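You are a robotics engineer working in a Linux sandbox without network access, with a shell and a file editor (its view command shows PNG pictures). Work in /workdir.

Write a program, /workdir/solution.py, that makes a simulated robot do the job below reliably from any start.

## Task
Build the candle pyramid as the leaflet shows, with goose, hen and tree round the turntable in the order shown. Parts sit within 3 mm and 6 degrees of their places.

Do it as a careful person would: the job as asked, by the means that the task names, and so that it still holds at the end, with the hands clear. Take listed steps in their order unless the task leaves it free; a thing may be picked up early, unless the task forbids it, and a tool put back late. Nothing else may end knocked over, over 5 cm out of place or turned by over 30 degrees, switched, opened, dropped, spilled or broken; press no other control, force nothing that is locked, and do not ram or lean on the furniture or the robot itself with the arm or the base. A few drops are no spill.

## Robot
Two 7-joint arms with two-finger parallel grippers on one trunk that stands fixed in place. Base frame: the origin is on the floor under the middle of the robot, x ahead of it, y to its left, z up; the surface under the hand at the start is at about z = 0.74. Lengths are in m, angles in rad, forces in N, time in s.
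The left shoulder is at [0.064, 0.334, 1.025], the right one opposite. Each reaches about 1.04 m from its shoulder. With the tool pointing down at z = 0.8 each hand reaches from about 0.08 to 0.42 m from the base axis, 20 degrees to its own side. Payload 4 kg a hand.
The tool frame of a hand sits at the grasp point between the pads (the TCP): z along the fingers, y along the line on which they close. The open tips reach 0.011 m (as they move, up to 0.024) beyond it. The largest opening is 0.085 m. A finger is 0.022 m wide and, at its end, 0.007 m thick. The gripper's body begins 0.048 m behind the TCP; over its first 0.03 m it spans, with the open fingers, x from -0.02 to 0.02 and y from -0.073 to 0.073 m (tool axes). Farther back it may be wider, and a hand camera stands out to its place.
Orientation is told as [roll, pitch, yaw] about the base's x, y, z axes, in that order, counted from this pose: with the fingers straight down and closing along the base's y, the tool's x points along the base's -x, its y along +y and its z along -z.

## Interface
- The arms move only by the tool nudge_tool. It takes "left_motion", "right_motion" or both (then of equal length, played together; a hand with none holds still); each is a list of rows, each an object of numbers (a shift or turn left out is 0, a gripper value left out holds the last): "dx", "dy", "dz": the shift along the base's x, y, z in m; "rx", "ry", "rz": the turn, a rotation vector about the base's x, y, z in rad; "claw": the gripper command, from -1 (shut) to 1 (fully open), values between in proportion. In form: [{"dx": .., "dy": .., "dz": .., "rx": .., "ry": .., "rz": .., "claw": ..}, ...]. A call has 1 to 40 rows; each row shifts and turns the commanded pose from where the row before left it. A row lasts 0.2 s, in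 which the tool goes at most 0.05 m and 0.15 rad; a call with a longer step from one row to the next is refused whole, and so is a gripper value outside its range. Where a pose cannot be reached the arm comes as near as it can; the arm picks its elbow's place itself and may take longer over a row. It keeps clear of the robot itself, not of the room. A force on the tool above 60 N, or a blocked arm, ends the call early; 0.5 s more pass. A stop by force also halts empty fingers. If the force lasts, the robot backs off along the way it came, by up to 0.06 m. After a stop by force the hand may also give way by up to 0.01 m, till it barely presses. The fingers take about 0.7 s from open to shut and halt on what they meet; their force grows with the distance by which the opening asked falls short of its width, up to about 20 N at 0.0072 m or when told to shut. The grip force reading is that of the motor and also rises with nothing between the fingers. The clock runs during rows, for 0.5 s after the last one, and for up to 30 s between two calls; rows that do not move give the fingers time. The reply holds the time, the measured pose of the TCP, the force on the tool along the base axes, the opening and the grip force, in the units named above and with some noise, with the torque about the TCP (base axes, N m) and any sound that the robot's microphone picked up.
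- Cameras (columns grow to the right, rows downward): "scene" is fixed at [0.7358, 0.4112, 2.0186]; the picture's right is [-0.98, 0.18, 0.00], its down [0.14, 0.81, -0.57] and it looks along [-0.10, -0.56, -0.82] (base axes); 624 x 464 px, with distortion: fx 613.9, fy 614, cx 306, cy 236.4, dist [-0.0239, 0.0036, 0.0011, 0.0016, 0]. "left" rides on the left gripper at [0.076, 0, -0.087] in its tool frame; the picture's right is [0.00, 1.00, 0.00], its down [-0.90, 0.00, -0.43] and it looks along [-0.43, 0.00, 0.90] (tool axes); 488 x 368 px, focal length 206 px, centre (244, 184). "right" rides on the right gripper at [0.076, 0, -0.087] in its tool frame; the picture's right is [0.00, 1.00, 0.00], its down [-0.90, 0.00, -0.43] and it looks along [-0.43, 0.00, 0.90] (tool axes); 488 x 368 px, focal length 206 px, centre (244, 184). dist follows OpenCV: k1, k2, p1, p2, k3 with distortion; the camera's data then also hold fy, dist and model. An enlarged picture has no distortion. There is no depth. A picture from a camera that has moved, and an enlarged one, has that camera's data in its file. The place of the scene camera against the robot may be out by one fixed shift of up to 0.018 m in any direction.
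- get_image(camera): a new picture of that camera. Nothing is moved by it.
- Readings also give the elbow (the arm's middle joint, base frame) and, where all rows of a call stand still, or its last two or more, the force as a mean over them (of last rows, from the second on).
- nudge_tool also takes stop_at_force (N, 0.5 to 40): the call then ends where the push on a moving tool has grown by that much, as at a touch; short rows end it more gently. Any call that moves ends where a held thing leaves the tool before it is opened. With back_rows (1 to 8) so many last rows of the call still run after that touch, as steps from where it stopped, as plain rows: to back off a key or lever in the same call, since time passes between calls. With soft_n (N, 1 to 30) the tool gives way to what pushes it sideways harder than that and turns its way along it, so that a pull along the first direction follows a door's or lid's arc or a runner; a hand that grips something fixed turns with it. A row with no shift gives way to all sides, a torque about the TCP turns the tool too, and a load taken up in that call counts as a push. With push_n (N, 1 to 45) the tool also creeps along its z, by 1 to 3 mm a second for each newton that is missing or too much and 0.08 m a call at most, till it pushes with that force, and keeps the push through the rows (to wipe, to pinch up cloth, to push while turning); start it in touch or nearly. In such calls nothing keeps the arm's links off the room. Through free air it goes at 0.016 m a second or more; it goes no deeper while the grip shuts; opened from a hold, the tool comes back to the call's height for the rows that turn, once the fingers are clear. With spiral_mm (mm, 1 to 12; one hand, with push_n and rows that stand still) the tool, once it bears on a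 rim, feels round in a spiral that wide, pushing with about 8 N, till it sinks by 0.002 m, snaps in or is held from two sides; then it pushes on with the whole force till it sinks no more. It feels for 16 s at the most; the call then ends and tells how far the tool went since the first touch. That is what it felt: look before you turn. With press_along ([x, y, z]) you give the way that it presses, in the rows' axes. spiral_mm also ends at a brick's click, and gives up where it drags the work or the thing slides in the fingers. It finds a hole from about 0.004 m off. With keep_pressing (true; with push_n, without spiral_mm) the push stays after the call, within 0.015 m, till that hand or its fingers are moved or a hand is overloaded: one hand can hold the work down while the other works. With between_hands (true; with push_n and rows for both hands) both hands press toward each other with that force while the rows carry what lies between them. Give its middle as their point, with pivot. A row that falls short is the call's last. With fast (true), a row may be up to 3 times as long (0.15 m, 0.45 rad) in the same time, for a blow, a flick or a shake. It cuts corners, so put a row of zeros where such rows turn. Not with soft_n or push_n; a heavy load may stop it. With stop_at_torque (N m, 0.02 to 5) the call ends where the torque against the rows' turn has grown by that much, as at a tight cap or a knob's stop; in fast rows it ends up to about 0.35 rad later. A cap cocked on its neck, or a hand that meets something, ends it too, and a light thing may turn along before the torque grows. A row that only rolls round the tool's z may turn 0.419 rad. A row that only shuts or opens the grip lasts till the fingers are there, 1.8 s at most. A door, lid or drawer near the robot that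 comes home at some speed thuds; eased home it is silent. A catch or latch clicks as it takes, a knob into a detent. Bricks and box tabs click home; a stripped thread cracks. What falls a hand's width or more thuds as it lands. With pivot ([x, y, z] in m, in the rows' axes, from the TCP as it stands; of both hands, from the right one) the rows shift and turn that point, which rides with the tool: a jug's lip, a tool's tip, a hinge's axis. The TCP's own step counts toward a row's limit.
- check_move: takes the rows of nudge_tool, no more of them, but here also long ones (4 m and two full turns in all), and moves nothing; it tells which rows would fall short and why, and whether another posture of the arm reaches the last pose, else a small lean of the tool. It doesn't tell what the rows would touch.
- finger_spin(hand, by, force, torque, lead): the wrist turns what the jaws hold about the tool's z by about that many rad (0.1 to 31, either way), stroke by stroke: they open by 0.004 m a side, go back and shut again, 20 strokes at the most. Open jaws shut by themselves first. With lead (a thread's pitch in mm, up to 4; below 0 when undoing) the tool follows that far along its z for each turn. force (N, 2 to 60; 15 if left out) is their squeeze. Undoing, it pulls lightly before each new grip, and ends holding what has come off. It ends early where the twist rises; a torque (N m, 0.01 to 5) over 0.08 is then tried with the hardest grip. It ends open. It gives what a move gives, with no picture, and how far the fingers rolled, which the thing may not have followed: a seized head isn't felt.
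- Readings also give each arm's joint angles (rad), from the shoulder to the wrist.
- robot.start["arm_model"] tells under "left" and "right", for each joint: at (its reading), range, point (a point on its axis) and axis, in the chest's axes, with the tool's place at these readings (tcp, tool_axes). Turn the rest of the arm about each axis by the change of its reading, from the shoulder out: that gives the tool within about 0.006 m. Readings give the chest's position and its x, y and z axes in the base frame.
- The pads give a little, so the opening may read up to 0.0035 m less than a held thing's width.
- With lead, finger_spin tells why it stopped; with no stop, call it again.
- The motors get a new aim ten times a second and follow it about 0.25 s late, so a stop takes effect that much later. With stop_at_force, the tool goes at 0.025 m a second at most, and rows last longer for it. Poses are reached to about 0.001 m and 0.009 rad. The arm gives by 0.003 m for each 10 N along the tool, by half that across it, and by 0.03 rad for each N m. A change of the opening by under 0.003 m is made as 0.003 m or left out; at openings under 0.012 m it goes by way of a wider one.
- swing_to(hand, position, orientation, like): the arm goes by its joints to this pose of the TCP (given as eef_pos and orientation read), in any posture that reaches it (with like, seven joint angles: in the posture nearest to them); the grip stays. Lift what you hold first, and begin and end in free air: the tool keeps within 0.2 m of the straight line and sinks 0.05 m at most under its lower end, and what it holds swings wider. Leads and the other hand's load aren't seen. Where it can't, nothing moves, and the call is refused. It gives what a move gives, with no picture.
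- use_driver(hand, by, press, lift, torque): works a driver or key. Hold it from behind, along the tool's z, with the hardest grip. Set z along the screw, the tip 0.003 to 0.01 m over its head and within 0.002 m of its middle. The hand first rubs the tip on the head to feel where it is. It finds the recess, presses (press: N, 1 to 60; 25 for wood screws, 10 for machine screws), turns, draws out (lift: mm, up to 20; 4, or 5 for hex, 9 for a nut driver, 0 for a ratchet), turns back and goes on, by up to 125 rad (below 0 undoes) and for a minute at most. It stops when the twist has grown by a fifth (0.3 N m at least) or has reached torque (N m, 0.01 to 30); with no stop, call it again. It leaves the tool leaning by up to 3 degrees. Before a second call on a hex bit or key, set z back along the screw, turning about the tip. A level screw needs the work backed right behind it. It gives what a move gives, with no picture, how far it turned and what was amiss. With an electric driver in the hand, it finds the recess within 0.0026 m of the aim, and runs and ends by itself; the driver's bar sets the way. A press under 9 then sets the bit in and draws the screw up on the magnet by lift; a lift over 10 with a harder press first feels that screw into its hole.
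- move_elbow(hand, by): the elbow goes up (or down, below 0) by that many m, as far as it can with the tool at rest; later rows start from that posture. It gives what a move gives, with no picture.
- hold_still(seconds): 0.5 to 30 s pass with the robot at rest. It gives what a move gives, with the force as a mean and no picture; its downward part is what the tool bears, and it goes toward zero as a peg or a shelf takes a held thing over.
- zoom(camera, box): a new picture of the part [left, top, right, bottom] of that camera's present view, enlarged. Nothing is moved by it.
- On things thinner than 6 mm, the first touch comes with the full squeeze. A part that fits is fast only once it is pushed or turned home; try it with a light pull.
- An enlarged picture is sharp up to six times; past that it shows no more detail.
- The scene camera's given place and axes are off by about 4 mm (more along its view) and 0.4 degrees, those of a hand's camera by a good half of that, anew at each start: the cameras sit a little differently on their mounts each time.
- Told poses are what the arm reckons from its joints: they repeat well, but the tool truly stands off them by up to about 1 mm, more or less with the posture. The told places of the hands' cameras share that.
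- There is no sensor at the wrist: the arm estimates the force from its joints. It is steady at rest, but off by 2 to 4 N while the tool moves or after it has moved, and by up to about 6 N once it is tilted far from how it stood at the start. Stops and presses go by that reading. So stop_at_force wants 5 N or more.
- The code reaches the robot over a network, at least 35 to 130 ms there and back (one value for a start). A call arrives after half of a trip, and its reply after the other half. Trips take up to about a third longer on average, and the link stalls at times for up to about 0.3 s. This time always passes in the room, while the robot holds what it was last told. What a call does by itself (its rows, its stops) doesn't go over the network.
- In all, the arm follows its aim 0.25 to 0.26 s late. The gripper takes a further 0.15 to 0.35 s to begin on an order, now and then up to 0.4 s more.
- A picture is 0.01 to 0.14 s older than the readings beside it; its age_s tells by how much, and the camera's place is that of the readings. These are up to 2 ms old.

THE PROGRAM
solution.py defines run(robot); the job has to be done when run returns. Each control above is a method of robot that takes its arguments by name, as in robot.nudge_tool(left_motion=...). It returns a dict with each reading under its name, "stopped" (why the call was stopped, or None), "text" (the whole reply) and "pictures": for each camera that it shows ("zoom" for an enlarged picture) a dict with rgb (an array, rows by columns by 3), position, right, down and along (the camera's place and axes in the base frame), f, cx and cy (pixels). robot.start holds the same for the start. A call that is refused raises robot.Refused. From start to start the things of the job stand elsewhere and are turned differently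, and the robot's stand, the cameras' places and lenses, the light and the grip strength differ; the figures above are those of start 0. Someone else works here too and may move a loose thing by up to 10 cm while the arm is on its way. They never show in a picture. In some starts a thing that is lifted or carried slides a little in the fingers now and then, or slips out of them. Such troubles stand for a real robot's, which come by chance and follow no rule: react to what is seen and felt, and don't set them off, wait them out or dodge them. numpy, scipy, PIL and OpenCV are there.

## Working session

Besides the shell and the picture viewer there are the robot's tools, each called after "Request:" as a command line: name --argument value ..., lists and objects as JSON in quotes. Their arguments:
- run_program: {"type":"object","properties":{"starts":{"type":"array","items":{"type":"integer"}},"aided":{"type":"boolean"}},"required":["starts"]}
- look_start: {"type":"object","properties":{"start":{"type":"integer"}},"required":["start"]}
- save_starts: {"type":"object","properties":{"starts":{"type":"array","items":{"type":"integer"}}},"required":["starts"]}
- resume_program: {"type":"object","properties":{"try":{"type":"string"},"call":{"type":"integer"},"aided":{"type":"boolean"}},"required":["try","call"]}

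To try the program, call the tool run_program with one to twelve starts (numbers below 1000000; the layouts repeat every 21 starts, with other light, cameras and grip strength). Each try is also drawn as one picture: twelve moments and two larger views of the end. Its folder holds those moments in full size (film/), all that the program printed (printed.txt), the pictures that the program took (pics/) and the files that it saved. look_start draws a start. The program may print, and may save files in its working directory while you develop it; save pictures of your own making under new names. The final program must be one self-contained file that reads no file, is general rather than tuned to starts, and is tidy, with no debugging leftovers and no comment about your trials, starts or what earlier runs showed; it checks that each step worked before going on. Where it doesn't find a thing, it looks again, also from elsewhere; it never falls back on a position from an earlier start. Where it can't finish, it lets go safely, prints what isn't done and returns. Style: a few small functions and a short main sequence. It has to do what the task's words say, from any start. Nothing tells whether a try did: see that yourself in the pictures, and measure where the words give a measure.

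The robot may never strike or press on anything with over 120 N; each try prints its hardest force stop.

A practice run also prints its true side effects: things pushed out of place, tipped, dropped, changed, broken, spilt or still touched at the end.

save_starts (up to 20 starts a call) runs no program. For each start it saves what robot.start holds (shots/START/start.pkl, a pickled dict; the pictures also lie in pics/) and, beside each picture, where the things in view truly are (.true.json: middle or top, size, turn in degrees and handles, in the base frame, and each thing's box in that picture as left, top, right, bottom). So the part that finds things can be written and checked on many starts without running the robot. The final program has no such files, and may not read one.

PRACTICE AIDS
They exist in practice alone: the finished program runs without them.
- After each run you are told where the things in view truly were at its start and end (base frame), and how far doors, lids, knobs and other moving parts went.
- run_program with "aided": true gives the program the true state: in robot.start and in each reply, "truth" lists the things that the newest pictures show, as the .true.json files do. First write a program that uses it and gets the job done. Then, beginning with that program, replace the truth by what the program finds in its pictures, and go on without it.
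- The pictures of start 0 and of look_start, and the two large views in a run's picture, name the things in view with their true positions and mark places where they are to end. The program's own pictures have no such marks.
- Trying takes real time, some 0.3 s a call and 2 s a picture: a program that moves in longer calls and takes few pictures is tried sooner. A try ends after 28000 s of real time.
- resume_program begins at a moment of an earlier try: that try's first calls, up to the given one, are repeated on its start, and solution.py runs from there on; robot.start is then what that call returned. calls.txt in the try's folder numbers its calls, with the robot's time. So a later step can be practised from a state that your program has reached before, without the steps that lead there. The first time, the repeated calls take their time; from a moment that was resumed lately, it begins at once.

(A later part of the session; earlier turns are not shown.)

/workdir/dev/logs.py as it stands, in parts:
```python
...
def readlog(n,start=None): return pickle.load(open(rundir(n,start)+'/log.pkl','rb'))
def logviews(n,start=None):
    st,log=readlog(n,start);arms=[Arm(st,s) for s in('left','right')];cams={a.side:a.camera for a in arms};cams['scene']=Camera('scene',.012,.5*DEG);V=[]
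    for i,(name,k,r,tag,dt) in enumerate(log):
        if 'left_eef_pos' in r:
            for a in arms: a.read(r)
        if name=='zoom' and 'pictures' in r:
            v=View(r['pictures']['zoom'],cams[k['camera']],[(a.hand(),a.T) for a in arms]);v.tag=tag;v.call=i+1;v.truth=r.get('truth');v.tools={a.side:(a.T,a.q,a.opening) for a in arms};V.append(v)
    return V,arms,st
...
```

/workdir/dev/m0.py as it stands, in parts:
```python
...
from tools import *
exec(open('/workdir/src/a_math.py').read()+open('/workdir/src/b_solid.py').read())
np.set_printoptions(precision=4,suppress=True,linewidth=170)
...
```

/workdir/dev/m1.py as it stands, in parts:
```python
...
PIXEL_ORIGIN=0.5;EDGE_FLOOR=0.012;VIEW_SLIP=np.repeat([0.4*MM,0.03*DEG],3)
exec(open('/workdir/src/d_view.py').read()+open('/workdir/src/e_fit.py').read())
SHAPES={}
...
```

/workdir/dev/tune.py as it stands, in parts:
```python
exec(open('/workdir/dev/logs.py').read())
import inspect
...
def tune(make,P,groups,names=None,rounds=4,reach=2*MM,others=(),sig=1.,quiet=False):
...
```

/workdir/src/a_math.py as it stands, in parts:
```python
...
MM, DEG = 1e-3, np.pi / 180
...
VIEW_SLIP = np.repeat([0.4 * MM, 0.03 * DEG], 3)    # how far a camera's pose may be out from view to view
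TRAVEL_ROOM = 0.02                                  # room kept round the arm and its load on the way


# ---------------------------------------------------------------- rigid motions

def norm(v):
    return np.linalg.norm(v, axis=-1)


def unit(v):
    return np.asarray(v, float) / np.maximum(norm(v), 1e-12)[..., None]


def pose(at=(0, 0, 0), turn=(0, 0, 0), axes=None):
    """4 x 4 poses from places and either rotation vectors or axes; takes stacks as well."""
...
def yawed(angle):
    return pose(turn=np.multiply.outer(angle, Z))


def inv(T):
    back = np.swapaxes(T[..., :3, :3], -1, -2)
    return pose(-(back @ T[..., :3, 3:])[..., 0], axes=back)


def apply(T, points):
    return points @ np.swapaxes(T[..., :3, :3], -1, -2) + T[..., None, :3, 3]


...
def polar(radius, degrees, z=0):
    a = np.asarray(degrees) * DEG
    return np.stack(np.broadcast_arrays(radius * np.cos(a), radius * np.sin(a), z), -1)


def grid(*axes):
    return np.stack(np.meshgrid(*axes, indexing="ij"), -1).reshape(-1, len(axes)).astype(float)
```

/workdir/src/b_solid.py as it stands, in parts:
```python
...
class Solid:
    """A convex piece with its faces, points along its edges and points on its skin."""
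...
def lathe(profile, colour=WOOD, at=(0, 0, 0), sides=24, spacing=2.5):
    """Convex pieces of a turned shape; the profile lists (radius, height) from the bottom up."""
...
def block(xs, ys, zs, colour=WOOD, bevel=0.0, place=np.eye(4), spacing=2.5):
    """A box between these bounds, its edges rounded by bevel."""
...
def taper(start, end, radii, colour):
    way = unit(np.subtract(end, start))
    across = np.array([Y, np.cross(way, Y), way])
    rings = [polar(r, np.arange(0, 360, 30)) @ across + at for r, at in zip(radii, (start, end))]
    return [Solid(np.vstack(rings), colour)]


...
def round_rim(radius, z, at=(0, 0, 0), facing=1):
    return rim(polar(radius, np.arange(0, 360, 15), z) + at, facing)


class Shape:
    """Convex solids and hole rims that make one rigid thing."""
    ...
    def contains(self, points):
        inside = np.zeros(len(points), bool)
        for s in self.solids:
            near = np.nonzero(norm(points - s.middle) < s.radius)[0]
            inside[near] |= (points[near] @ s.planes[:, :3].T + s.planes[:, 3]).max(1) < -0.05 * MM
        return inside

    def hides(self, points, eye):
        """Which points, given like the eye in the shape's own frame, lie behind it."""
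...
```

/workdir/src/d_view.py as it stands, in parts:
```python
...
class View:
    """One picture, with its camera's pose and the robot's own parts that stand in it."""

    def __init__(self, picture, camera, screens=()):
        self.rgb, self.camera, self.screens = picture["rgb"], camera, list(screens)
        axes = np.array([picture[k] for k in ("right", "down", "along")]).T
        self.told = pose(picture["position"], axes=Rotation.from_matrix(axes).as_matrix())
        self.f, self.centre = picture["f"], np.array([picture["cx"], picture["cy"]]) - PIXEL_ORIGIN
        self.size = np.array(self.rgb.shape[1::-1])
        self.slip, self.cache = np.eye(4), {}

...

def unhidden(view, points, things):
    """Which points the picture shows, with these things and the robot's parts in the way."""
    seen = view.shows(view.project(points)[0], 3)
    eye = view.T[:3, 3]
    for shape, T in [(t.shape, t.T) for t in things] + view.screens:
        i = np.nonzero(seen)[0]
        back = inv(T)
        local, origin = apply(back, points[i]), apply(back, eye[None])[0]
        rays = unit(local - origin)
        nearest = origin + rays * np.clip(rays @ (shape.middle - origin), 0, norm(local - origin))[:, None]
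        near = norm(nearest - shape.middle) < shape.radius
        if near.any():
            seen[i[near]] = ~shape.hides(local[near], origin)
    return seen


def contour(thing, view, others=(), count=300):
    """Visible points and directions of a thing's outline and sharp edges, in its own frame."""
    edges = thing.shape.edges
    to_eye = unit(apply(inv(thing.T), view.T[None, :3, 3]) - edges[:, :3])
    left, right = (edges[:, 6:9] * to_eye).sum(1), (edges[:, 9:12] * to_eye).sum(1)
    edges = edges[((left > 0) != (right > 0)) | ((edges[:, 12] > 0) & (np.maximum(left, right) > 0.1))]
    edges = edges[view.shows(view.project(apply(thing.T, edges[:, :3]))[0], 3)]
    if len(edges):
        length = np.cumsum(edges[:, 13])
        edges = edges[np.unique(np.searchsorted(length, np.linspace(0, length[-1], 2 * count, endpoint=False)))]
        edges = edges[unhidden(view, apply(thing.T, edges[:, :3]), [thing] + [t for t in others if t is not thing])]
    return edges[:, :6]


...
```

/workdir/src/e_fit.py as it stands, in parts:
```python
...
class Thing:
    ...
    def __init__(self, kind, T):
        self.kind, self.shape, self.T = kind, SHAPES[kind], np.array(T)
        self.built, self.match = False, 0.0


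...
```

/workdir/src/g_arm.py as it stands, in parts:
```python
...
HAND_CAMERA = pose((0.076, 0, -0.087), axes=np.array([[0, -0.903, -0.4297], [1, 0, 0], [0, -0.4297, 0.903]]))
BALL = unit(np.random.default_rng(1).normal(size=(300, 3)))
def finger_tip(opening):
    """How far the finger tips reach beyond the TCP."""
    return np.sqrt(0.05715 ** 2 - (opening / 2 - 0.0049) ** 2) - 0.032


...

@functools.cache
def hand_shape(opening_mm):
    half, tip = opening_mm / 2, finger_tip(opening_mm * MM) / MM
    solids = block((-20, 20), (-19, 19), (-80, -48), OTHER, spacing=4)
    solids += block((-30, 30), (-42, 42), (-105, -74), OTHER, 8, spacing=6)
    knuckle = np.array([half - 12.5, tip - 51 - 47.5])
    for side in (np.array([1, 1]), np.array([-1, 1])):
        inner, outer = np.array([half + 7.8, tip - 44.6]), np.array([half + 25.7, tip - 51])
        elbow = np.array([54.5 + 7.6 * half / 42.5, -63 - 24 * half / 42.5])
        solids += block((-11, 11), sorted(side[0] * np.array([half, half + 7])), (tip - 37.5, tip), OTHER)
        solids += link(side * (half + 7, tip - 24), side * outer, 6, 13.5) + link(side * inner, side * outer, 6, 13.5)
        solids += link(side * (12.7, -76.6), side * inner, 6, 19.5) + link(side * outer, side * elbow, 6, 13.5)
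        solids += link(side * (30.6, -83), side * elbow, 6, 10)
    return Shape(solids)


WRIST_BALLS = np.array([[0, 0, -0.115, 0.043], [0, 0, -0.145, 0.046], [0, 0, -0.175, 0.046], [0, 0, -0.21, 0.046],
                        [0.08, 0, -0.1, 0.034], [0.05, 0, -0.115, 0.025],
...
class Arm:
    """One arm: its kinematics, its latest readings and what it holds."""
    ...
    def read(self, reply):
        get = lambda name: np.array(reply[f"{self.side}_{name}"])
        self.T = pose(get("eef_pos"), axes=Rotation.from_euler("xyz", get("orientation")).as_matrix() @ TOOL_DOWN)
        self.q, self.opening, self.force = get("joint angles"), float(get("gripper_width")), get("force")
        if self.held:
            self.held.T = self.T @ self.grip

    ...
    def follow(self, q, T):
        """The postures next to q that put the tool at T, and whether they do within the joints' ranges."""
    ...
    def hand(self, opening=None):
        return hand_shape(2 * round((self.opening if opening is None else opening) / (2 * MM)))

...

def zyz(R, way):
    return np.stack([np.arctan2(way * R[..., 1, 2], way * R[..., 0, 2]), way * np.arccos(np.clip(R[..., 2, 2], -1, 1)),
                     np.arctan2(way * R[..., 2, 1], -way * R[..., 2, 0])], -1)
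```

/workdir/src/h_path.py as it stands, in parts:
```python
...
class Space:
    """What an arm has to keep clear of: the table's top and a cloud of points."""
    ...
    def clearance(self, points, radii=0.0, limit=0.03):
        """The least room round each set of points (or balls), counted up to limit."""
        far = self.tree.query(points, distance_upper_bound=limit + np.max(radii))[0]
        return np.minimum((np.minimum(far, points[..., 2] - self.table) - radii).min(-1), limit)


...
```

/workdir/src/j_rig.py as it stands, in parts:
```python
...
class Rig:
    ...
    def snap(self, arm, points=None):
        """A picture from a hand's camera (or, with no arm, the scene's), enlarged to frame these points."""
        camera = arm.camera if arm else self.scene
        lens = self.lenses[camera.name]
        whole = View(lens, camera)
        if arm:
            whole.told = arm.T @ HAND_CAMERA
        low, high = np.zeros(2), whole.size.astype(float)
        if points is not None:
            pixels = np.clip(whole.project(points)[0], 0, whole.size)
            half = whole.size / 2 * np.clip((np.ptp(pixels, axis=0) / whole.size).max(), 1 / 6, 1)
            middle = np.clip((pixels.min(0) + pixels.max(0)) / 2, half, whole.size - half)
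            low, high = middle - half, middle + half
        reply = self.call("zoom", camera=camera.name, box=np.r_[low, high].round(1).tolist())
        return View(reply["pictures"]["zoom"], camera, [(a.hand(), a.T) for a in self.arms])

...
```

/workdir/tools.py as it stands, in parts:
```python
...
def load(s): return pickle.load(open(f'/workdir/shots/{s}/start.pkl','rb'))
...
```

View /workdir/tmp/a.png

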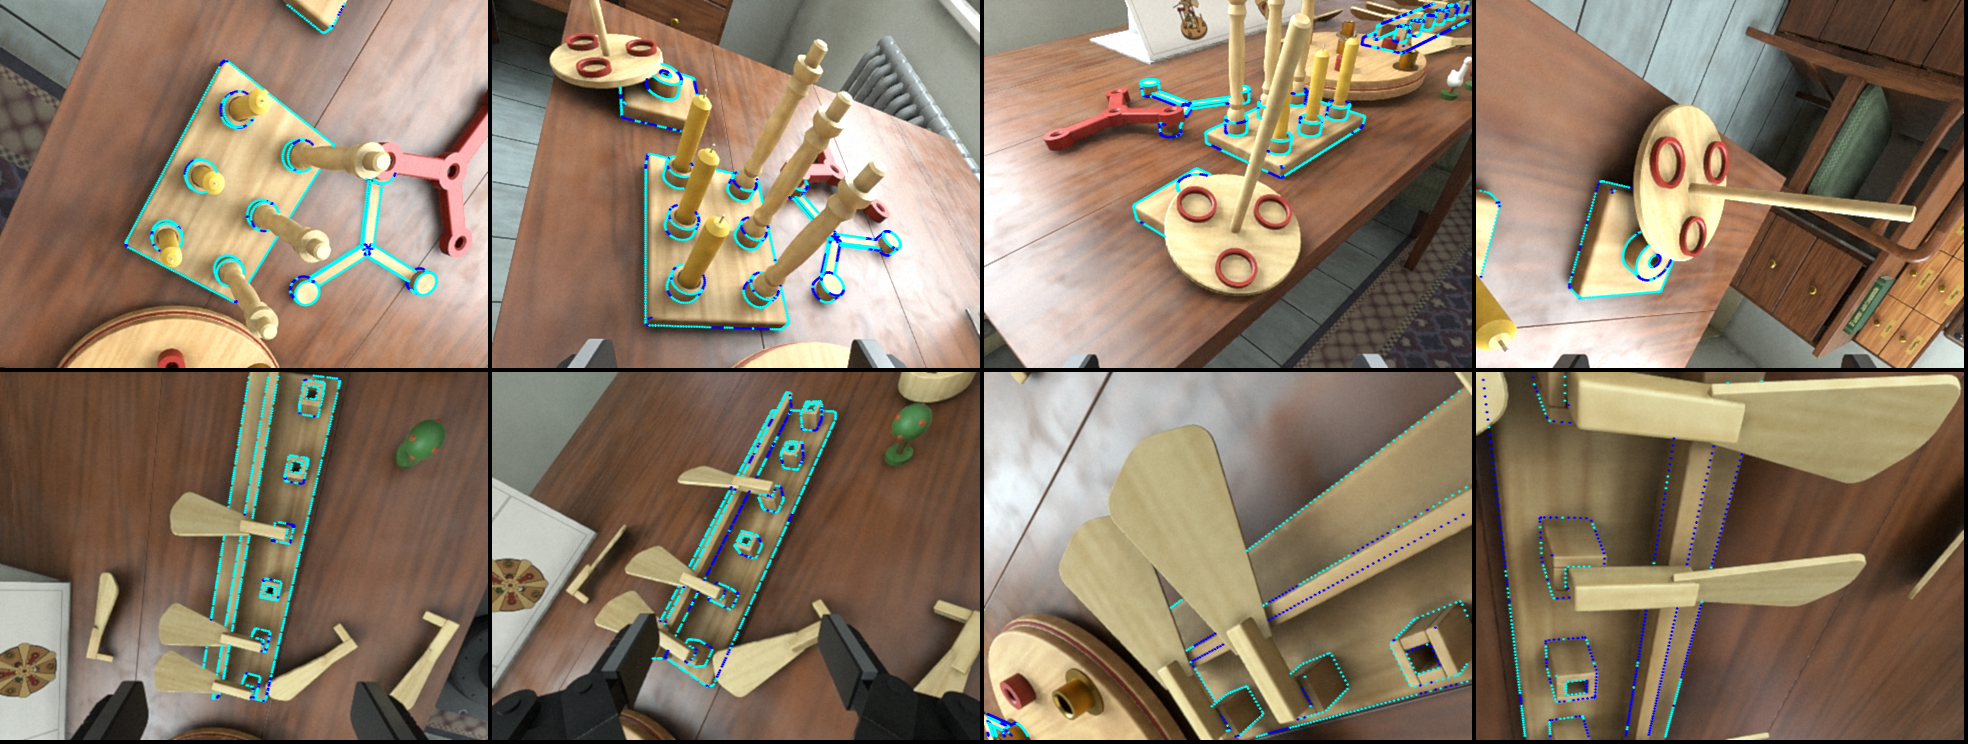

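```bash
cd /workdir; cp src/c_shapes.py dev/c_shapes_tunable.py; cat > src/c_shapes.py <<'EOF'


# ---------------------------------------------------------------- the kit (z up, origin under the middle)

THIRDS = (90, 210, 330)
SIXTHS = range(0, 360, 60)
SOCKET_CIRCLE, CUP_CIRCLE, RING_CIRCLE, HOLE_CIRCLE = 74, 94, 34, 21
BLADE_ROLL = 32


def rounded(radius, top, bevel):
    a = np.arange(0, 91, 30) * DEG
    return list(zip(radius - bevel + bevel * np.cos(a), top - bevel + bevel * np.sin(a)))


def square_rim(half, z, at):
    return np.array([[-half, -half, z], [half, -half, z], [half, half, z], [-half, half, z]]) + at


def base_shape():
    solids = lathe([(118, 0), (118, 8.5)], sides=64, spacing=4)
    solids += lathe([(116.7, 12.8), (116.7, 18.3)], RED, sides=64, spacing=4)
    solids += lathe([(114, 17.3)] + rounded(114, 30, 2), sides=64, spacing=4) + lathe([(13, 30), (13, 46)], OTHER)
    rims = [round_rim(5.8, 46)]
    for a in THIRDS:
        socket, cup = polar(SOCKET_CIRCLE, a), polar(CUP_CIRCLE, a + 180)
        solids += lathe([(12, 30), (12, 43.8)], RED, socket)
        solids += lathe([(17, 30), (17, 31), (10.7, 31), (10.7, 48)], OTHER, cup)
        rims += [round_rim(6.7, 43.8, socket), round_rim(8.4, 48, cup)]
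    return Shape(solids, rims)


def turntable_shape():
    solids = lathe([(2.7, 0), (4, 1.3), (4, 16)]) + lathe([(52, 16), (52, 22)], sides=48)
    solids += lathe([(4, 22), (4, 162.7), (2.7, 164)])
    rings = polar(RING_CIRCLE, THIRDS)
    for ring in rings:
        solids += lathe([(14.7, 22), (14.7, 26)], OTHER, ring)
    return Shape(solids, [round_rim(11.6, 26, ring) for ring in rings])


def column_shape():
    return Shape(lathe([(3.7, 0), (5, 1.4), (5, 12), (9.5, 12), (9.5, 17), (6.3, 22), (8.2, 27.5), (6.1, 36), (7.2, 50),
                        (7.7, 64), (7.4, 80), (6.4, 96), (8.2, 102), (6.3, 107), (9.5, 112), (9.5, 117.5), (5, 117.5),
                        (5, 129.6), (3.7, 131)]))


def yoke_shape():
    solids, holes = lathe([(16.2, 0), (16.2, 12)], RED), [(6.8, (0, 0, 0))]
    for a in THIRDS:
        solids += lathe([(14.9, 0), (14.9, 12)], RED, polar(SOCKET_CIRCLE, a))
        solids += block((0, SOCKET_CIRCLE), (-9, 9), (-0.1, 12.1), RED, 1.5, yawed(a * DEG))
        holes.append((7.1, polar(SOCKET_CIRCLE, a)))
    return Shape(solids, [round_rim(r, z, at, way) for r, at in holes for z, way in ((12, 1), (0, -1))])


def hub_shape():
    solids = lathe([(12, 0), (12, 6)]) + lathe([(31, 6)] + rounded(31, 28.1, 1), sides=48)
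    solids += lathe([(7.9, 28.1), (7, 32.1), (7.9, 37), (7.9, 47.1), (2, 54)], RED)
    return Shape(solids, [rim(apply(yawed(k * DEG), square_rim(4.2, 28.1, X * HOLE_CIRCLE))) for k in SIXTHS])


def vane_shape():
    outline = [(27.9, 7.9), (93, 22.8), (98.5, 20.9), (102.8, 12.4), (106, 3)]
    blade = np.array([(x, k * y, j * 1.27) for x, y in outline for k in (1, -1) for j in (1, -1)])
    return Shape(block((-4.3, 37.7), (-5.1, 5.1), (0, 10.5), bevel=1, spacing=1.5)
                 + block((-3.9, 3.9), (-3.9, 3.9), (-19, 1), bevel=0.5, spacing=1.5)
                 + [Solid(apply(pose(5 * Z, X * BLADE_ROLL * DEG), blade), spacing=2)])


def foot(stem, top):
    return lathe([(11, 0.6), (11, 5.9)], GREEN) + lathe([(stem, 5.9), (stem, top)], OTHER)


def bird_shape(colour, girth, head, tail, tail_colour):
    return Shape(foot(2.4, 14) + egg((-1, 0, 21), (14.1,) + girth, colour) + egg((9.4, 0, head), (4.2,) * 3, colour)
                 + taper((6.9, 0, 25.4), (9.4, 0, head), (4.3, 2.6), colour)
                 + taper((-10, 0, 23.2), (-15.8, 0, tail), (6.2, 0.8), tail_colour)
                 + taper((12.4, 0, head), (16.5, 0, head - 0.6), (2, 0.7), OTHER))


def stand_shape():
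    solids = block((-55, 55), (-80, 80), (0, 13.7), bevel=2, spacing=4)
    for at in grid((-30, 30), (-55, 0, 55), [0]):
        solids += lathe([(12, 13.7), (12, 27)], at=at)
    return Shape(solids)


def rack_shape():
    solids = block((-20, 60), (-160, 160), (0, 11.7), bevel=2, spacing=4)
    solids += block((31.5, 38.5), (-160, 160), (11.7, 33), bevel=1, spacing=3)
    pitches = np.arange(-2.5, 3) * 55
    for y in pitches:
        solids += block((-8.4, 8.4), (y - 8.4, y + 8.4), (11.7, 31.8), bevel=0.5)
    return Shape(solids, [rim(square_rim(4.2, 31.8, y * Y)) for y in pitches])


def tripod_shape():
    solids = []
    for a in THIRDS:
        solids += lathe([(12, 0), (12, 14)], at=polar(SOCKET_CIRCLE, a))
        solids += block((0, SOCKET_CIRCLE), (-6, 6), (0, 4), place=yawed(a * DEG))
    return Shape(solids)


SHAPES = {
    "base": base_shape(), "turntable": turntable_shape(), "column": column_shape(), "yoke": yoke_shape(),
    "hub": hub_shape(), "vane": vane_shape(), "stand": stand_shape(), "rack": rack_shape(), "tripod": tripod_shape(),
    "candle": Shape(lathe([(6, 0), (7, 1), (7, 71), (3.4, 75)], YELLOW)),
    "goose": bird_shape(WHITE, (9.9, 8.2), 46, 27.7, WHITE),
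    "hen": bird_shape(RED, (8.4, 8.7), 33.8, 29.5, OTHER),
    "tree": Shape(foot(2.7, 25) + egg((0, 0, 37), (13.4, 13.4, 13.6), GREEN)),
    "block": Shape(block((-40, 40), (-40, 40), (0, 16), bevel=2, spacing=4) + lathe([(16, 16), (16, 32)]),
                   [round_rim(5, 32)]),
    "leaflet": Shape([Solid([(x, y, z) for x, z in ((0, 0), (-3, 5), (150, 264), (155, 262), (195, 0))
                             for y in (-210, 210)], WHITE, 8)]),
}
EOF
cat > dev/t10.py <<'EOF'
exec(open('/workdir/dev/tune.py').read())
st,log=readlog(8);arms=[Arm(st,s) for s in('left','right')];R=arms[1]
for name,k,r,tag,dt in log[:26]:
    if 'right_eef_pos' not in r: continue
    T0=R.T;q0=R.q;R.read(r)
    if name=='nudge_tool' and 'right_motion' in k:
        s=np.sum([[row.get(n,0) for n in("dx","dy","dz","rx","ry","rz")] for row in k['right_motion']],0)
        print(tag,(s*1000).round(2),(gap(T0,R.T)*1000).round(2),r['clock'],r['right_force'],r['right_gripper_width'])
    if name=='swing_to' and k['hand']=='right': print('swing',(np.array(k['position'])-R.T[:3,3])*1000)
print(log[3][2].get('text') or log[2][2].get('text'))
# stable poses
def stable(sh):
    h=ConvexHull(sh.corners);rng=np.random.default_rng(0);P=rng.uniform(sh.corners.min(0),sh.corners.max(0),(200000,3));c=P[sh.contains(P)].mean(0);print('com',c*1000)
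    out=[]
    for s,e in zip(h.simplices,h.equations):
        p=c-(e[:3]@c+e[3])*e[:3];A=sh.corners[s];w=np.linalg.lstsq(np.vstack([A.T,np.ones(3)*.01]),np.r_[p,.01],rcond=None)[0]
        if (w>=0).all(): out.append((round(np.degrees(np.arccos(-e[2]))),(-e[:3]).round(2),round(-1000*(e[:3]@c+e[3]),1),round(-1000*(e[:3]@sh.middle+e[3]),1)))
    return out
for k in('vane','goose','hen','tree','turntable','hub'):
    print(k)
    o=stable(SHAPES[k])
    for x in (o if k in('vane','goose','hen') else sorted({(a[0],a[2]) for a in o})[::3]): print('  ',x)
EOF
python dev/t10.py
```

```text
swing [ 0.1 -0.2  0.2]
hand [   0.    0.    0.   -0.   -0. 1570.] [  -0.5    -0.7    -0.3    -0.04   -4.7  1554.99] 5.7 [-0.3, -0.2, 1.6] 0.0852
hand [0 0 0 0 0 0] [-0.4   0.1  -0.5  -3.03 -1.95 -0.01] 7.3 [-0.8, -0.3, 2.0] 0.0197
hand [   0.    0.    0.    0.    0. -800.] [  -0.5     1.      0.     -4.28    3.02 -803.  ] 9.5 [-0.6, -1.5, 1.2] 0.0197
hand [    0.     0.     0.     0.    -0. -1570.] [    0.3     -0.8      0.6     -1.22    -3.29 -1570.  ] 13.1 [-0.4, 0.2, 0.3] 0.0197
tiny [ 0.3  0.3  0.3  0.  -0.   1.5] [-0.1  -0.1   0.1  -0.05 -1.41  1.  ] 13.9 [-0.7, -0.1, 0.2] 0.0197
tiny [ 0.3  0.3  0.3  0.  -0.   1.5] [ 0.8  0.3 -0.3  0.   0.   0. ] 14.6 [-1.5, 0.5, 0.1] 0.0197
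tiny [-0.3 -0.3 -0.3  0.  -0.  -1.5] [0. 0. 0. 0. 0. 0.] 15.4 [-1.5, 0.5, 0.2] 0.0197
tiny [-1. -1. -1. -0. -0. -5.] [-1.8 -0.6 -1.   0.   0.   0. ] 16.1 [-1.0, 0.7, 0.3] 0.0197
tiny [ 5.  5.  5. -0. -0. 25.] [ 5.4   4.3   5.4  -0.72 -0.69 18.  ] 16.9 [-0.9, -1.1, 0.3] 0.0197
tiny [0 0 0 0 0 0] [-0.3  0.8 -0.2  0.   0.   0. ] 18.5 [-0.7, -0.3, 0.5] 0.0852
swing [ 0.2013 -0.1023  0.6287]
swing [ 0.  -0.3  0. ]
clock: 7.3
left_eef_pos: [0.4791, 0.2549, 1.0467]
left_orientation: [0.0, 0.002, -0.002]
left_force: [-0.1, 0.5, 0.3]
left_mean force: [-0.06, 0.46, 0.35]
left_moment: [-0.07, -0.1, -0.06]
left_gripper_width: 0.0852
left_finger_force: 0.0
left_joint angles: [-0.129, 0.323, -0.422, 1.499, 0.134, 1.351, 2.84]
left_elbow: [0.1888, 0.3531, 1.425]
right_eef_pos: [0.419, -0.0504, 1.049]
right_orientation: [-0.005, -0.002, 1.555]
right_force: [-0.8, -0.3, 2.0]
right_mean force: [-0.76, -0.29, 1.9]
right_moment: [0.03, 0.04, -0.04]
right_gripper_width: 0.0197
right_finger_force: 0.0
right_joint angles: [0.049, 1.133, -2.018, 1.389, 1.175, 2.049, 3.061]
right_elbow: [0.439, -0.3259, 1.2083]
right joints allow a turn about the tool's z of: [6.283, 0.0]
chest position: [0.0, -0.0001, 1.0248]
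chest axes: [[1.0, 0.0, 0.0], [0.0, 1.0, 0.0], [0.0, 0.0, 1.0]]
vane
com [44.0677 -0.1452  3.5959]
   (148, array([-0.08,  0.53, -0.85]), np.float64(7.5), np.float64(10.4))
   (39, array([-0.19, -0.6 ,  0.78]), np.float64(12.3), np.float64(7.8))
   (87, array([ 0.14, -0.99,  0.06]), np.float64(12.1), np.float64(12.7))
   (65, array([-0.  , -0.91,  0.42]), np.float64(13.0), np.float64(11.2))
   (90, array([ 1., -0., -0.]), np.float64(48.4), np.float64(55.2))
   (90, array([-1.,  0.,  0.]), np.float64(61.9), np.float64(55.2))
goose
com [ 0.2193 -0.0132 18.1972]
   (83, array([-0.98,  0.13,  0.12]), np.float64(12.8), np.float64(13.7))
   (83, array([-0.98, -0.13,  0.12]), np.float64(12.8), np.float64(13.7))
   (94, array([ 0.13,  0.99, -0.06]), np.float64(10.1), np.float64(9.7))
   (83, array([-0.99,  0.01,  0.12]), np.float64(12.9), np.float64(13.8))
   (94, array([ 0.13, -0.99, -0.06]), np.float64(10.1), np.float64(9.7))
   (83, array([-0.99, -0.01,  0.12]), np.float64(12.9), np.float64(13.8))
   (95, array([-0.14,  0.99, -0.08]), np.float64(9.8), np.float64(9.2))
   (95, array([-0.14, -0.99, -0.08]), np.float64(9.8), np.float64(9.2))
   (0, array([ 0., -0.,  1.]), np.float64(17.6), np.float64(24.8))
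hen
com [-0.3139 -0.0161 16.4259]
   (80, array([-0.98,  0.13,  0.17]), np.float64(13.7), np.float64(13.8))
   (80, array([-0.98, -0.13,  0.17]), np.float64(13.7), np.float64(13.8))
   (100, array([-0.12,  0.98, -0.18]), np.float64(8.9), np.float64(8.4))
   (99, array([ 0.12,  0.98, -0.16]), np.float64(9.0), np.float64(8.6))
   (100, array([-0.12, -0.98, -0.18]), np.float64(9.0), np.float64(8.4))
   (99, array([ 0.12, -0.98, -0.16]), np.float64(9.1), np.float64(8.6))
   (80, array([-0.99,  0.01,  0.17]), np.float64(13.8), np.float64(13.9))
   (80, array([-0.99, -0.01,  0.17]), np.float64(13.8), np.float64(13.9))
   (0, array([ 0., -0.,  1.]), np.float64(15.8), np.float64(18.7))
tree
com [-0.0019  0.0014 30.6837]
   (0, np.float64(30.1))
   (168, np.float64(19.5))
turntable
com [-0.0312 -0.5432 27.0184]
   (0, np.float64(27.0))
   (18, np.float64(26.6))
   (109, np.float64(47.1))
   (109, np.float64(47.4))
   (109, np.float64(47.7))
   (109, np.float64(48.0))
hub
com [ 0.0572 -0.1168 17.8165]
   (0, np.float64(17.8))
   (90, np.float64(31.0))
   (138, np.float64(28.0))
```

```bash
cd /workdir; python - <<'EOF'
import re
p='src/g_arm.py';s=open(p).read()
s=s.replace("    knuckle = np.array([half - 12.5, tip - 51 - 47.5])\n","")
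s=s.replace('''WRIST_BALLS = np''','''@functools.cache
def hand_points(opening_mm):
    """Places and radii of small balls on the hand's skin, close together at the finger tips."""
    shape = hand_shape(opening_mm)
    points = np.vstack([shape.corners, shape.skin[:, :3]])
    size = np.select([points[:, 2] > 0.002, points[:, 2] > -0.04], [0.003, 0.005], 0.009)
    keep = np.unique(np.c_[np.round(points / size[:, None]), size], axis=0, return_index=True)[1]
    return points[keep], 0.7 * (size[keep] - 0.003)


def whole_mm(opening):
    return 2 * round(opening / (2 * MM))


WRIST_BALLS = np''')
s=s.replace("return hand_shape(2 * round((self.opening if opening is None else opening) / (2 * MM)))","return hand_shape(whole_mm(self.opening if opening is None else opening))")
open(p,'w').write(s)
EOF
cat >> src/a_math.py <<'EOF'
EOF
python - <<'EOF'
p='/workdir/src/a_math.py';s=open(p).read()
s=s.replace('''on the way
''','''on the way
GRIP_ROOM = 2.2 * MM                                # room kept round the fingers as they take or leave a part
GRIP_PLAY = 10 * MM                                 # how much wider than a part the fingers come at it
STAND_OFF = 0.055                                   # how far back from a part the hand stops to look
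''')
open(p,'w').write(s)
EOF
cat > src/i_grasp.py <<'EOF'


# ---------------------------------------------------------------- ways to hold the parts

def holds(point, width, tilts, cost=0.0, bites=(10,), across=Y, up=Z):
    """Grasps at a point of a part: they close along across and come from up, tilted about across.

    The bite is how far the finger tips reach past the point. Rows are tool pose, width and cost.
    """
    rows = []
    for tilt, side, bite in itertools.product(tilts, (1, -1), bites):
        y, z = side * unit(across), -pose(turn=unit(across) * tilt * DEG)[:3, :3] @ unit(up)
        tool = pose(np.multiply(point, MM) - z * (finger_tip(width * MM) - bite * MM),
                    axes=np.array([np.cross(y, z), y, z]).T)
        rows.append((tool, width * MM, cost + 0.06 * max(0, 7 - bite)))
    return rows


def rolled(degrees):
    """Closing line and way in of a grasp that is rolled about the part's x."""
    R = pose(turn=X * degrees * DEG)[:3, :3]
    return dict(across=R @ Y, up=R @ Z)


def tilts(low, high):
    return range(low, high + 1, 15)


def bird_holds(width, height):
    rows = holds((0, 0, 3), 22, tilts(90, 180), 1.5, (4,), X, Z) + holds((0, 0, 3), 22, tilts(-180, -90), 1.5, (4,), X, Z)
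    for roll in (0, 15, -15, 30, -30, 45, -45, 65, -65, 90, -90):
        girth = 2 * np.hypot(width * np.cos(roll * DEG), height * np.sin(roll * DEG))
        rows += holds((-1, 0, 21), girth, range(-60, 61, 20), 0.008 * abs(roll), (6,), **rolled(roll))
    return rows


def vane_holds():
    rows = holds((14, 0, 5), 10.2, tilts(-75, 75), 0, (3.5,)) + holds((14, 0, 5), 10.2, tilts(135, 180), 1, (3.5,))
    for roll in (90, -90):
        rows += holds((13, 0, 5), 10.5, tilts(-60, 45), 1, (1, 3.5), **rolled(roll))
    for x, cost in ((55, 1.2), (88, 1.5)):
        rows += holds((x, 0, 5), 2.5, range(0, 360, 20), cost, (8,), **rolled(BLADE_ROLL + 90))
    return rows


def grasp_rows(kind):
    """A kind's grasps, and how many times a turn about its z repeats them."""
    if kind == "turntable":
        return sum((holds((0, 0, z), 8, tilts(0, 135), c) for z, c in ((70, 0), (105, 0.1), (148, 0.3))), []), 24
    if kind == "column":
        return (holds((0, 0, 64), 15.4, tilts(45, 135)) + holds((0, 0, 114.7), 19, tilts(0, 120), 0.3)
                + holds((0, 0, 14.5), 19, tilts(60, 180), 1)), 24
    if kind == "candle":
        return sum((holds((0, 0, z), 14, tilts(0, 180), c) for z, c in ((14, 0.5), (42, 0), (61, 0.1))), []), 24
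    if kind == "yoke":
        return sum((holds((0, y, 6), 18, tilts(-180, 165), 0.2 * (y > 40), (2, 4.5), X) for y in (33, 44)), []), 3
    if kind == "hub":
        return holds((0, 0, 42), 15.8, tilts(0, 105), 0, (6, 11)) + holds((0, 0, 17), 62, tilts(0, 180), 0.6, (7,)), 24
    if kind == "tree":
        crown = [holds((0, 0, 37), 26.8, tilts(0, 105), 0.008 * abs(r), (7,), **rolled(r)) for r in (0, 25, -25)]
        return sum(crown, []) + holds((0, 0, 3), 22, tilts(90, 180), 1.5, (4,)), 24
    if kind == "vane":
        return vane_holds(), 1
    return bird_holds(*{"goose": (9.9, 8.2), "hen": (8.4, 8.7)}[kind]), 1


@functools.cache
def grasps_of(kind):
    """Tool poses in the part's frame, widths and costs of the grasps that suit it, and their symmetry."""
    rows, repeats = grasp_rows(kind)
    skin = SHAPES[kind].skin[:, :3]
    space = Space(-1, [skin])

    def suits(tool, width, _):
        local, tip = apply(inv(tool), skin), finger_tip(width)
        between = (abs(local[:, 0]) < 0.011) & (local[:, 2] < tip) & (local[:, 2] > tip - 0.0375)
        points, radii = hand_points(whole_mm(width + GRIP_PLAY))
        return (between.any() and abs(local[between, 1]).max() < width / 2 + 0.7 * MM
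                and space.clearance(apply(backed(tool), points), radii).min() > GRIP_ROOM)

    tools, widths, costs = map(np.array, zip(*[row for row in rows if suits(*row)]))
    return tools, widths, costs, yawed(np.arange(repeats) * 2 * np.pi / repeats)


def backed(tool, shares=(0, 0.15, 0.35, 0.65, 1)):
    return tool @ pose(np.outer(shares, -STAND_OFF * Z))


class Access:
    """What it costs an arm to get at tool poses (a row of them for each grasp) and to lift from there.

    The costs start out hopeful; settle checks the best pose of one row in full.
    """

    def __init__(self, arm, space, tools, widths, lift, costs=0.0):
        self.arm, self.space, self.tools, self.widths, self.lift = arm, space, tools, widths, lift
        self.cost, self.posture = np.full(tools.shape[:2], np.inf), {}
        free = norm(tools[..., :3, 3] - arm.lengths[2] * tools[..., :3, 2] - arm.shoulder) < arm.lengths[:2].sum()
        free[free] = space.clearance(apply(tools[free], WRIST_BALLS[:, :3]), WRIST_BALLS[:, 3], 0.004) > 0.003
        for k in np.nonzero(free.any(1))[0]:
            points, radii = (v[::23] for v in hand_points(whole_mm(widths[k] + GRIP_PLAY)))
            free[k, free[k]] = space.clearance(apply(tools[k, free[k]], points), radii, 0.003) > GRIP_ROOM
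        if free.any():
            self.cost[free] = self.postures(tools[free])[1].min(1)
        self.cost += costs

    def postures(self, tools):
        q, cost = self.arm.postures(tools)
        return q, cost + 0.12 * abs(q - self.arm.q).max(-1)

    def settle(self, k):
        """Check the best pose of row k; returns whether that had been done before."""
        m = self.cost[k].argmin()
        if (k, m) in self.posture:
            return True
        tool, (points, radii) = self.tools[k, m], hand_points(whole_mm(self.widths[k] + GRIP_PLAY))
        way = np.vstack([backed(tool), pose(np.outer((0.15, 0.4, 0.7, 1), self.lift)) @ tool])
        hand = apply(way, points)
        room = Space.clearance(self.space, hand, radii, 0.01).min()
        (q,), (cost,) = self.postures(tool[None])
        for j in np.argsort(cost)[:3] if room > GRIP_ROOM else ():
            postures, ok = self.arm.follow(q[j], way[[0, 4, 8]])
            if np.isfinite(cost[j]) and ok.all() and self.space.clearance(*self.arm.balls(postures)[:2]).min() > 0.006:
                self.cost[k, m] += cost[j] - cost.min() + 60 * (0.01 - room) + np.maximum(0.3 - postures[:, 3], 0).sum()
                self.posture[k, m] = postures
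                return False
        self.cost[k, m] = np.inf
        return False

    def best(self, k):
        """Index, tool pose and postures (at the part, backed off, lifted) of row k's best pose."""
        m = self.cost[k].argmin()
        return m, self.tools[k, m], self.posture[k, m]


class Exchange:
    """What it costs to pass a part from each grasp to each other one, checked in full as it is asked for."""

    def __init__(self, tools, widths, turns):
        self.tools, self.widths, self.turns, self.checked = tools, widths, turns, {}
        self.takers = turns @ tools[:, None]
        balls = np.vstack([WRIST_BALLS[[0, 2, 4]], [[0, 0, -0.07, 0.03], [0, 0, -0.02, 0.02], [0, 0, 0.012, 0.011]]])
        places = apply(self.takers, balls[:, :3])
        self.cost = np.empty((len(tools),) + self.takers.shape[:2])
        for k, tool in enumerate(tools):
            room = (norm(places[:, :, None] - apply(tool, balls[:, :3])[:, None]) - balls[:, 3] - balls[:, 3:]).min((2, 3))
            facing = self.takers[..., :3, 2] @ tool[:3, 2]
            self.cost[k] = np.where((room > 0) & (facing < 0.4), 0.4 * (1 + facing) + 25 * np.maximum(0.03 - room, 0), np.inf)

    def settle(self, k, j):
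        m = self.cost[k, j].argmin()
        if (k, j, m) in self.checked:
            return True
        (giver, pad), (taker, radii) = (hand_points(whole_mm(self.widths[i] + GRIP_PLAY)) for i in (k, j))
        wrist = (WRIST_BALLS[:, None, :3] + WRIST_BALLS[:, 3, None, None] * BALL[:100]).reshape(-1, 3)
        space = Space(-1, [apply(backed(self.tools[k], (0, 0.4, 1)), np.vstack([giver, wrist])).reshape(-1, 3)])
        way = backed(self.takers[j, m], (0, 0.4, 1))
        room = min(space.clearance(apply(way, taker), radii).min(),
                   space.clearance(apply(way, WRIST_BALLS[:, :3]), WRIST_BALLS[:, 3]).min())
        self.cost[k, j, m] += 30 * (0.03 - room) if room > HANDS_ROOM else np.inf
        self.checked[k, j, m] = True
        return False


def cheapest_chain(first, last, costs, exchange, passes):
    """The grasps, one after the other, that take a part from first to last with so many passes; and their cost."""
    for _ in range(2500):
        totals, steps = [first.cost.min(1) + costs], exchange.cost.min(2) + costs if passes else None
        for _ in range(passes):
            totals.append((totals[-1][:, None] + steps).min(0))
        end = totals[-1] + last.cost.min(1)
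        chain = [end.argmin()]
        if np.isinf(end[chain[0]]):
            break
        for total in totals[-2::-1]:
            chain.insert(0, (total + steps[:, chain[0]]).argmin())
        if first.settle(chain[0]) and last.settle(chain[-1]) and all(map(exchange.settle, chain, chain[1:]) if passes else ()):
            return end.min(), chain
    return np.inf, None
EOF
sed -i 's/^STAND_OFF = .*/&\nHANDS_ROOM = 6 * MM                                 # room kept between the two hands/' src/a_math.py
cat > dev/t11.py <<'EOF'
exec(open('/workdir/dev/tune.py').read())
print([len(hand_points(w)[0]) for w in (10,20,70)])
for k in ('turntable','column','candle','yoke','hub','tree','vane','goose','hen'):
    t0=time.time();g=grasps_of(k);t1=time.time();e=Exchange(g[0],g[1],g[3]);print(k,len(grasp_rows(k)[0]),len(g[0]),round(t1-t0,2),round(time.time()-t1,2),np.isfinite(e.cost).mean().round(2),dict(zip(*np.unique((g[1]*1000).round(1),return_counts=True))).__repr__().replace('np.float64','').replace('np.int64',''))
EOF
python dev/t11.py
```

```text
[1213, 1244, 1170]
turntable 60 46 0.6 0.1 0.34 {(8.0): (46)}
column 50 50 0.31 0.11 0.48 {(15.4): (14), (19.0): (36)}
candle 78 70 0.29 0.22 0.28 {(14.0): (70)}
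yoke 192 96 0.31 0.07 0.36 {(18.0): (96)}
hub 58 36 0.29 0.06 0.24 {(15.8): (10), (62.0): (26)}
tree 62 62 0.32 0.17 0.31 {(22.0): (14), (26.8): (48)}
vane 166 76 0.75 0.02 0.35 {(2.5): (56), (10.2): (18), (10.5): (2)}
goose 182 56 0.19 0.02 0.5 {(19.6): (14), (19.8): (14), (22.0): (28)}
hen 182 54 0.13 0.02 0.5 {(16.8): (26), (22.0): (28)}
```

```bash
cd /workdir; python - <<'EOF'
p='src/d_view.py';s=open(p).read()
a=s.index('def unhidden');b=s.index('def contour')
s=s[:a]+'''def in_sight(eye, points, things, body):
    """Which points can be seen from the eye, past these things and the robot's hands and links."""
    hands, middles, radii = body
    reach, rays = norm(points - eye), unit(points - eye)
    shapes = [(t.shape, t.T) for t in things] + hands
    bounds = np.array([np.r_[T[:3, :3] @ shape.middle + T[:3, 3], shape.radius] for shape, T in shapes])
    middles, radii = np.vstack([bounds[:, :3], middles]) - eye, np.r_[bounds[:, 3], radii]
    along = np.clip(rays @ middles.T, 0, reach[:, None])
    crossed = (middles ** 2).sum(1) - 2 * along * (rays @ middles.T) + along ** 2 < radii ** 2
    outside = norm(middles) > radii + 0.01
    seen = ~(crossed & outside)[:, len(shapes):].any(1)
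    for (shape, T), near in zip(shapes, crossed.T):
        if (near := near & seen).any():
            back = inv(T)
            seen[near] = ~shape.hides(apply(back, points[near]), apply(back, eye[None])[0])
    return seen


'''+s[b:]
s=s.replace("edges = edges[unhidden(view, apply(thing.T, edges[:, :3]), [thing] + [t for t in others if t is not thing])]",
"edges = edges[in_sight(view.T[:3, 3], apply(thing.T, edges[:, :3]), dict.fromkeys([thing, *others]), view.body)]")
s=s.replace("def __init__(self, picture, camera, screens=()):","def __init__(self, picture, camera, body=None):").replace("self.rgb, self.camera, self.screens = picture[\"rgb\"], camera, list(screens)","self.rgb, self.camera, self.body = picture[\"rgb\"], camera, body")
open(p,'w').write(s)

p='src/g_arm.py';s=open(p).read()
s=s.replace('''def zyz(''','''def body_of(arms):
    """The hands' shapes, and balls for the rest of the arms, as they stand now."""
    middles, radii, _ = zip(*[arm.balls(arm.q[None]) for arm in arms])
    return [(arm.hand(), arm.T) for arm in arms], np.hstack(middles)[0], 0.92 * np.hstack(radii)


def zyz(''')
open(p,'w').write(s)
p='dev/logs.py';s=open(p).read()
s=s.replace("[(a.hand(),a.T) for a in arms])","body_of(arms))");open(p,'w').write(s)

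p='src/i_grasp.py';s=open(p).read()
s=s.replace("holds((13, 0, 5), 10.5, tilts(-60, 45), 1, (1, 3.5), **rolled(roll))","holds((16, 0, 5.25), 10.5, tilts(-60, 45), 1, (1, 3.5), **rolled(roll))")
s=s.replace('''        rows += holds((-1, 0, 21), girth, range(-60, 61, 20), 0.008 * abs(roll), (6,), **rolled(roll))
''','''        for x in (-1, -7):
            rows += holds((x, 0, 21), girth, range(-60, 61, 20), 0.008 * abs(roll) - 0.03 * x, (6,), **rolled(roll))
''')
s=s.replace("room = Space.clearance(self.space, hand, radii, 0.01).min()","room = self.space.clearance(hand, radii, 0.01).min()")
open(p,'w').write(s)

p='src/e_fit.py';s=open(p).read()
s=s.replace("self.built, self.match = False, 0.0","self.seat, self.match = None, 0.0")
open(p,'w').write(s)
p='src/j_rig.py';s=open(p).read()
s=s.replace("return View(reply[\"pictures\"][\"zoom\"], camera, [(a.hand(), a.T) for a in self.arms])","return View(reply[\"pictures\"][\"zoom\"], camera, body_of(self.arms))")
open(p,'w').write(s)
EOF
python dev/t11.py | tail -3; python - <<'EOF'
exec(open('/workdir/dev/lib.py').read())
st=load(2);a=Arm(st,'left');print(a.limits)
for k in ('left','right'):
    a=Arm(st,k);p=st['pictures'][k];v=View(p,a.camera);print(gap(HAND_CAMERA,inv(a.T)@v.told)*1000,p['f'],p['cx'],p['cy'])
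print({k:v for k,v in st['pictures']['scene'].items() if k!='rgb'})
EOF
```

```text
vane 166 78 0.91 0.02 0.36 {(2.5): (56), (10.2): (18), (10.5): (4)}
goose 336 96 0.43 0.04 0.41 {(19.0): (6), (19.6): (34), (19.8): (28), (22.0): (28)}
hen 336 96 0.28 0.03 0.41 {(16.8): (58), (17.0): (10), (22.0): (28)}
[[-3.0543  3.0543]
 [-2.1991  2.1991]
 [-3.0543  3.0543]
 [ 0.0349  2.5307]
 [-3.0543  3.0543]
 [-2.042   2.042 ]
 [-3.0543  3.0543]]
[-0.1265 -0.0514  0.3516 -1.0857 -0.2533  0.2777] 206.4 244.0 184.0
[ 0.3258  0.3    -0.1528 -1.5205  0.6586  1.1257] 206.4 244.0 184.0
{'position': array([0.4887, 0.7756, 1.6597]), 'right': array([-0.9653, -0.261 ,  0.    ]), 'down': array([-0.2056,  0.7605, -0.6159]), 'along': array([ 0.1608, -0.5946, -0.7878]), 'f': 409.9, 'cx': 306.0, 'cy': 236.4, 'fy': 410.0, 'dist': array([-0.0239,  0.0036,  0.0011,  0.0016,  0.    ]), 'model': 'radial', 'age_s': 0.052}
```

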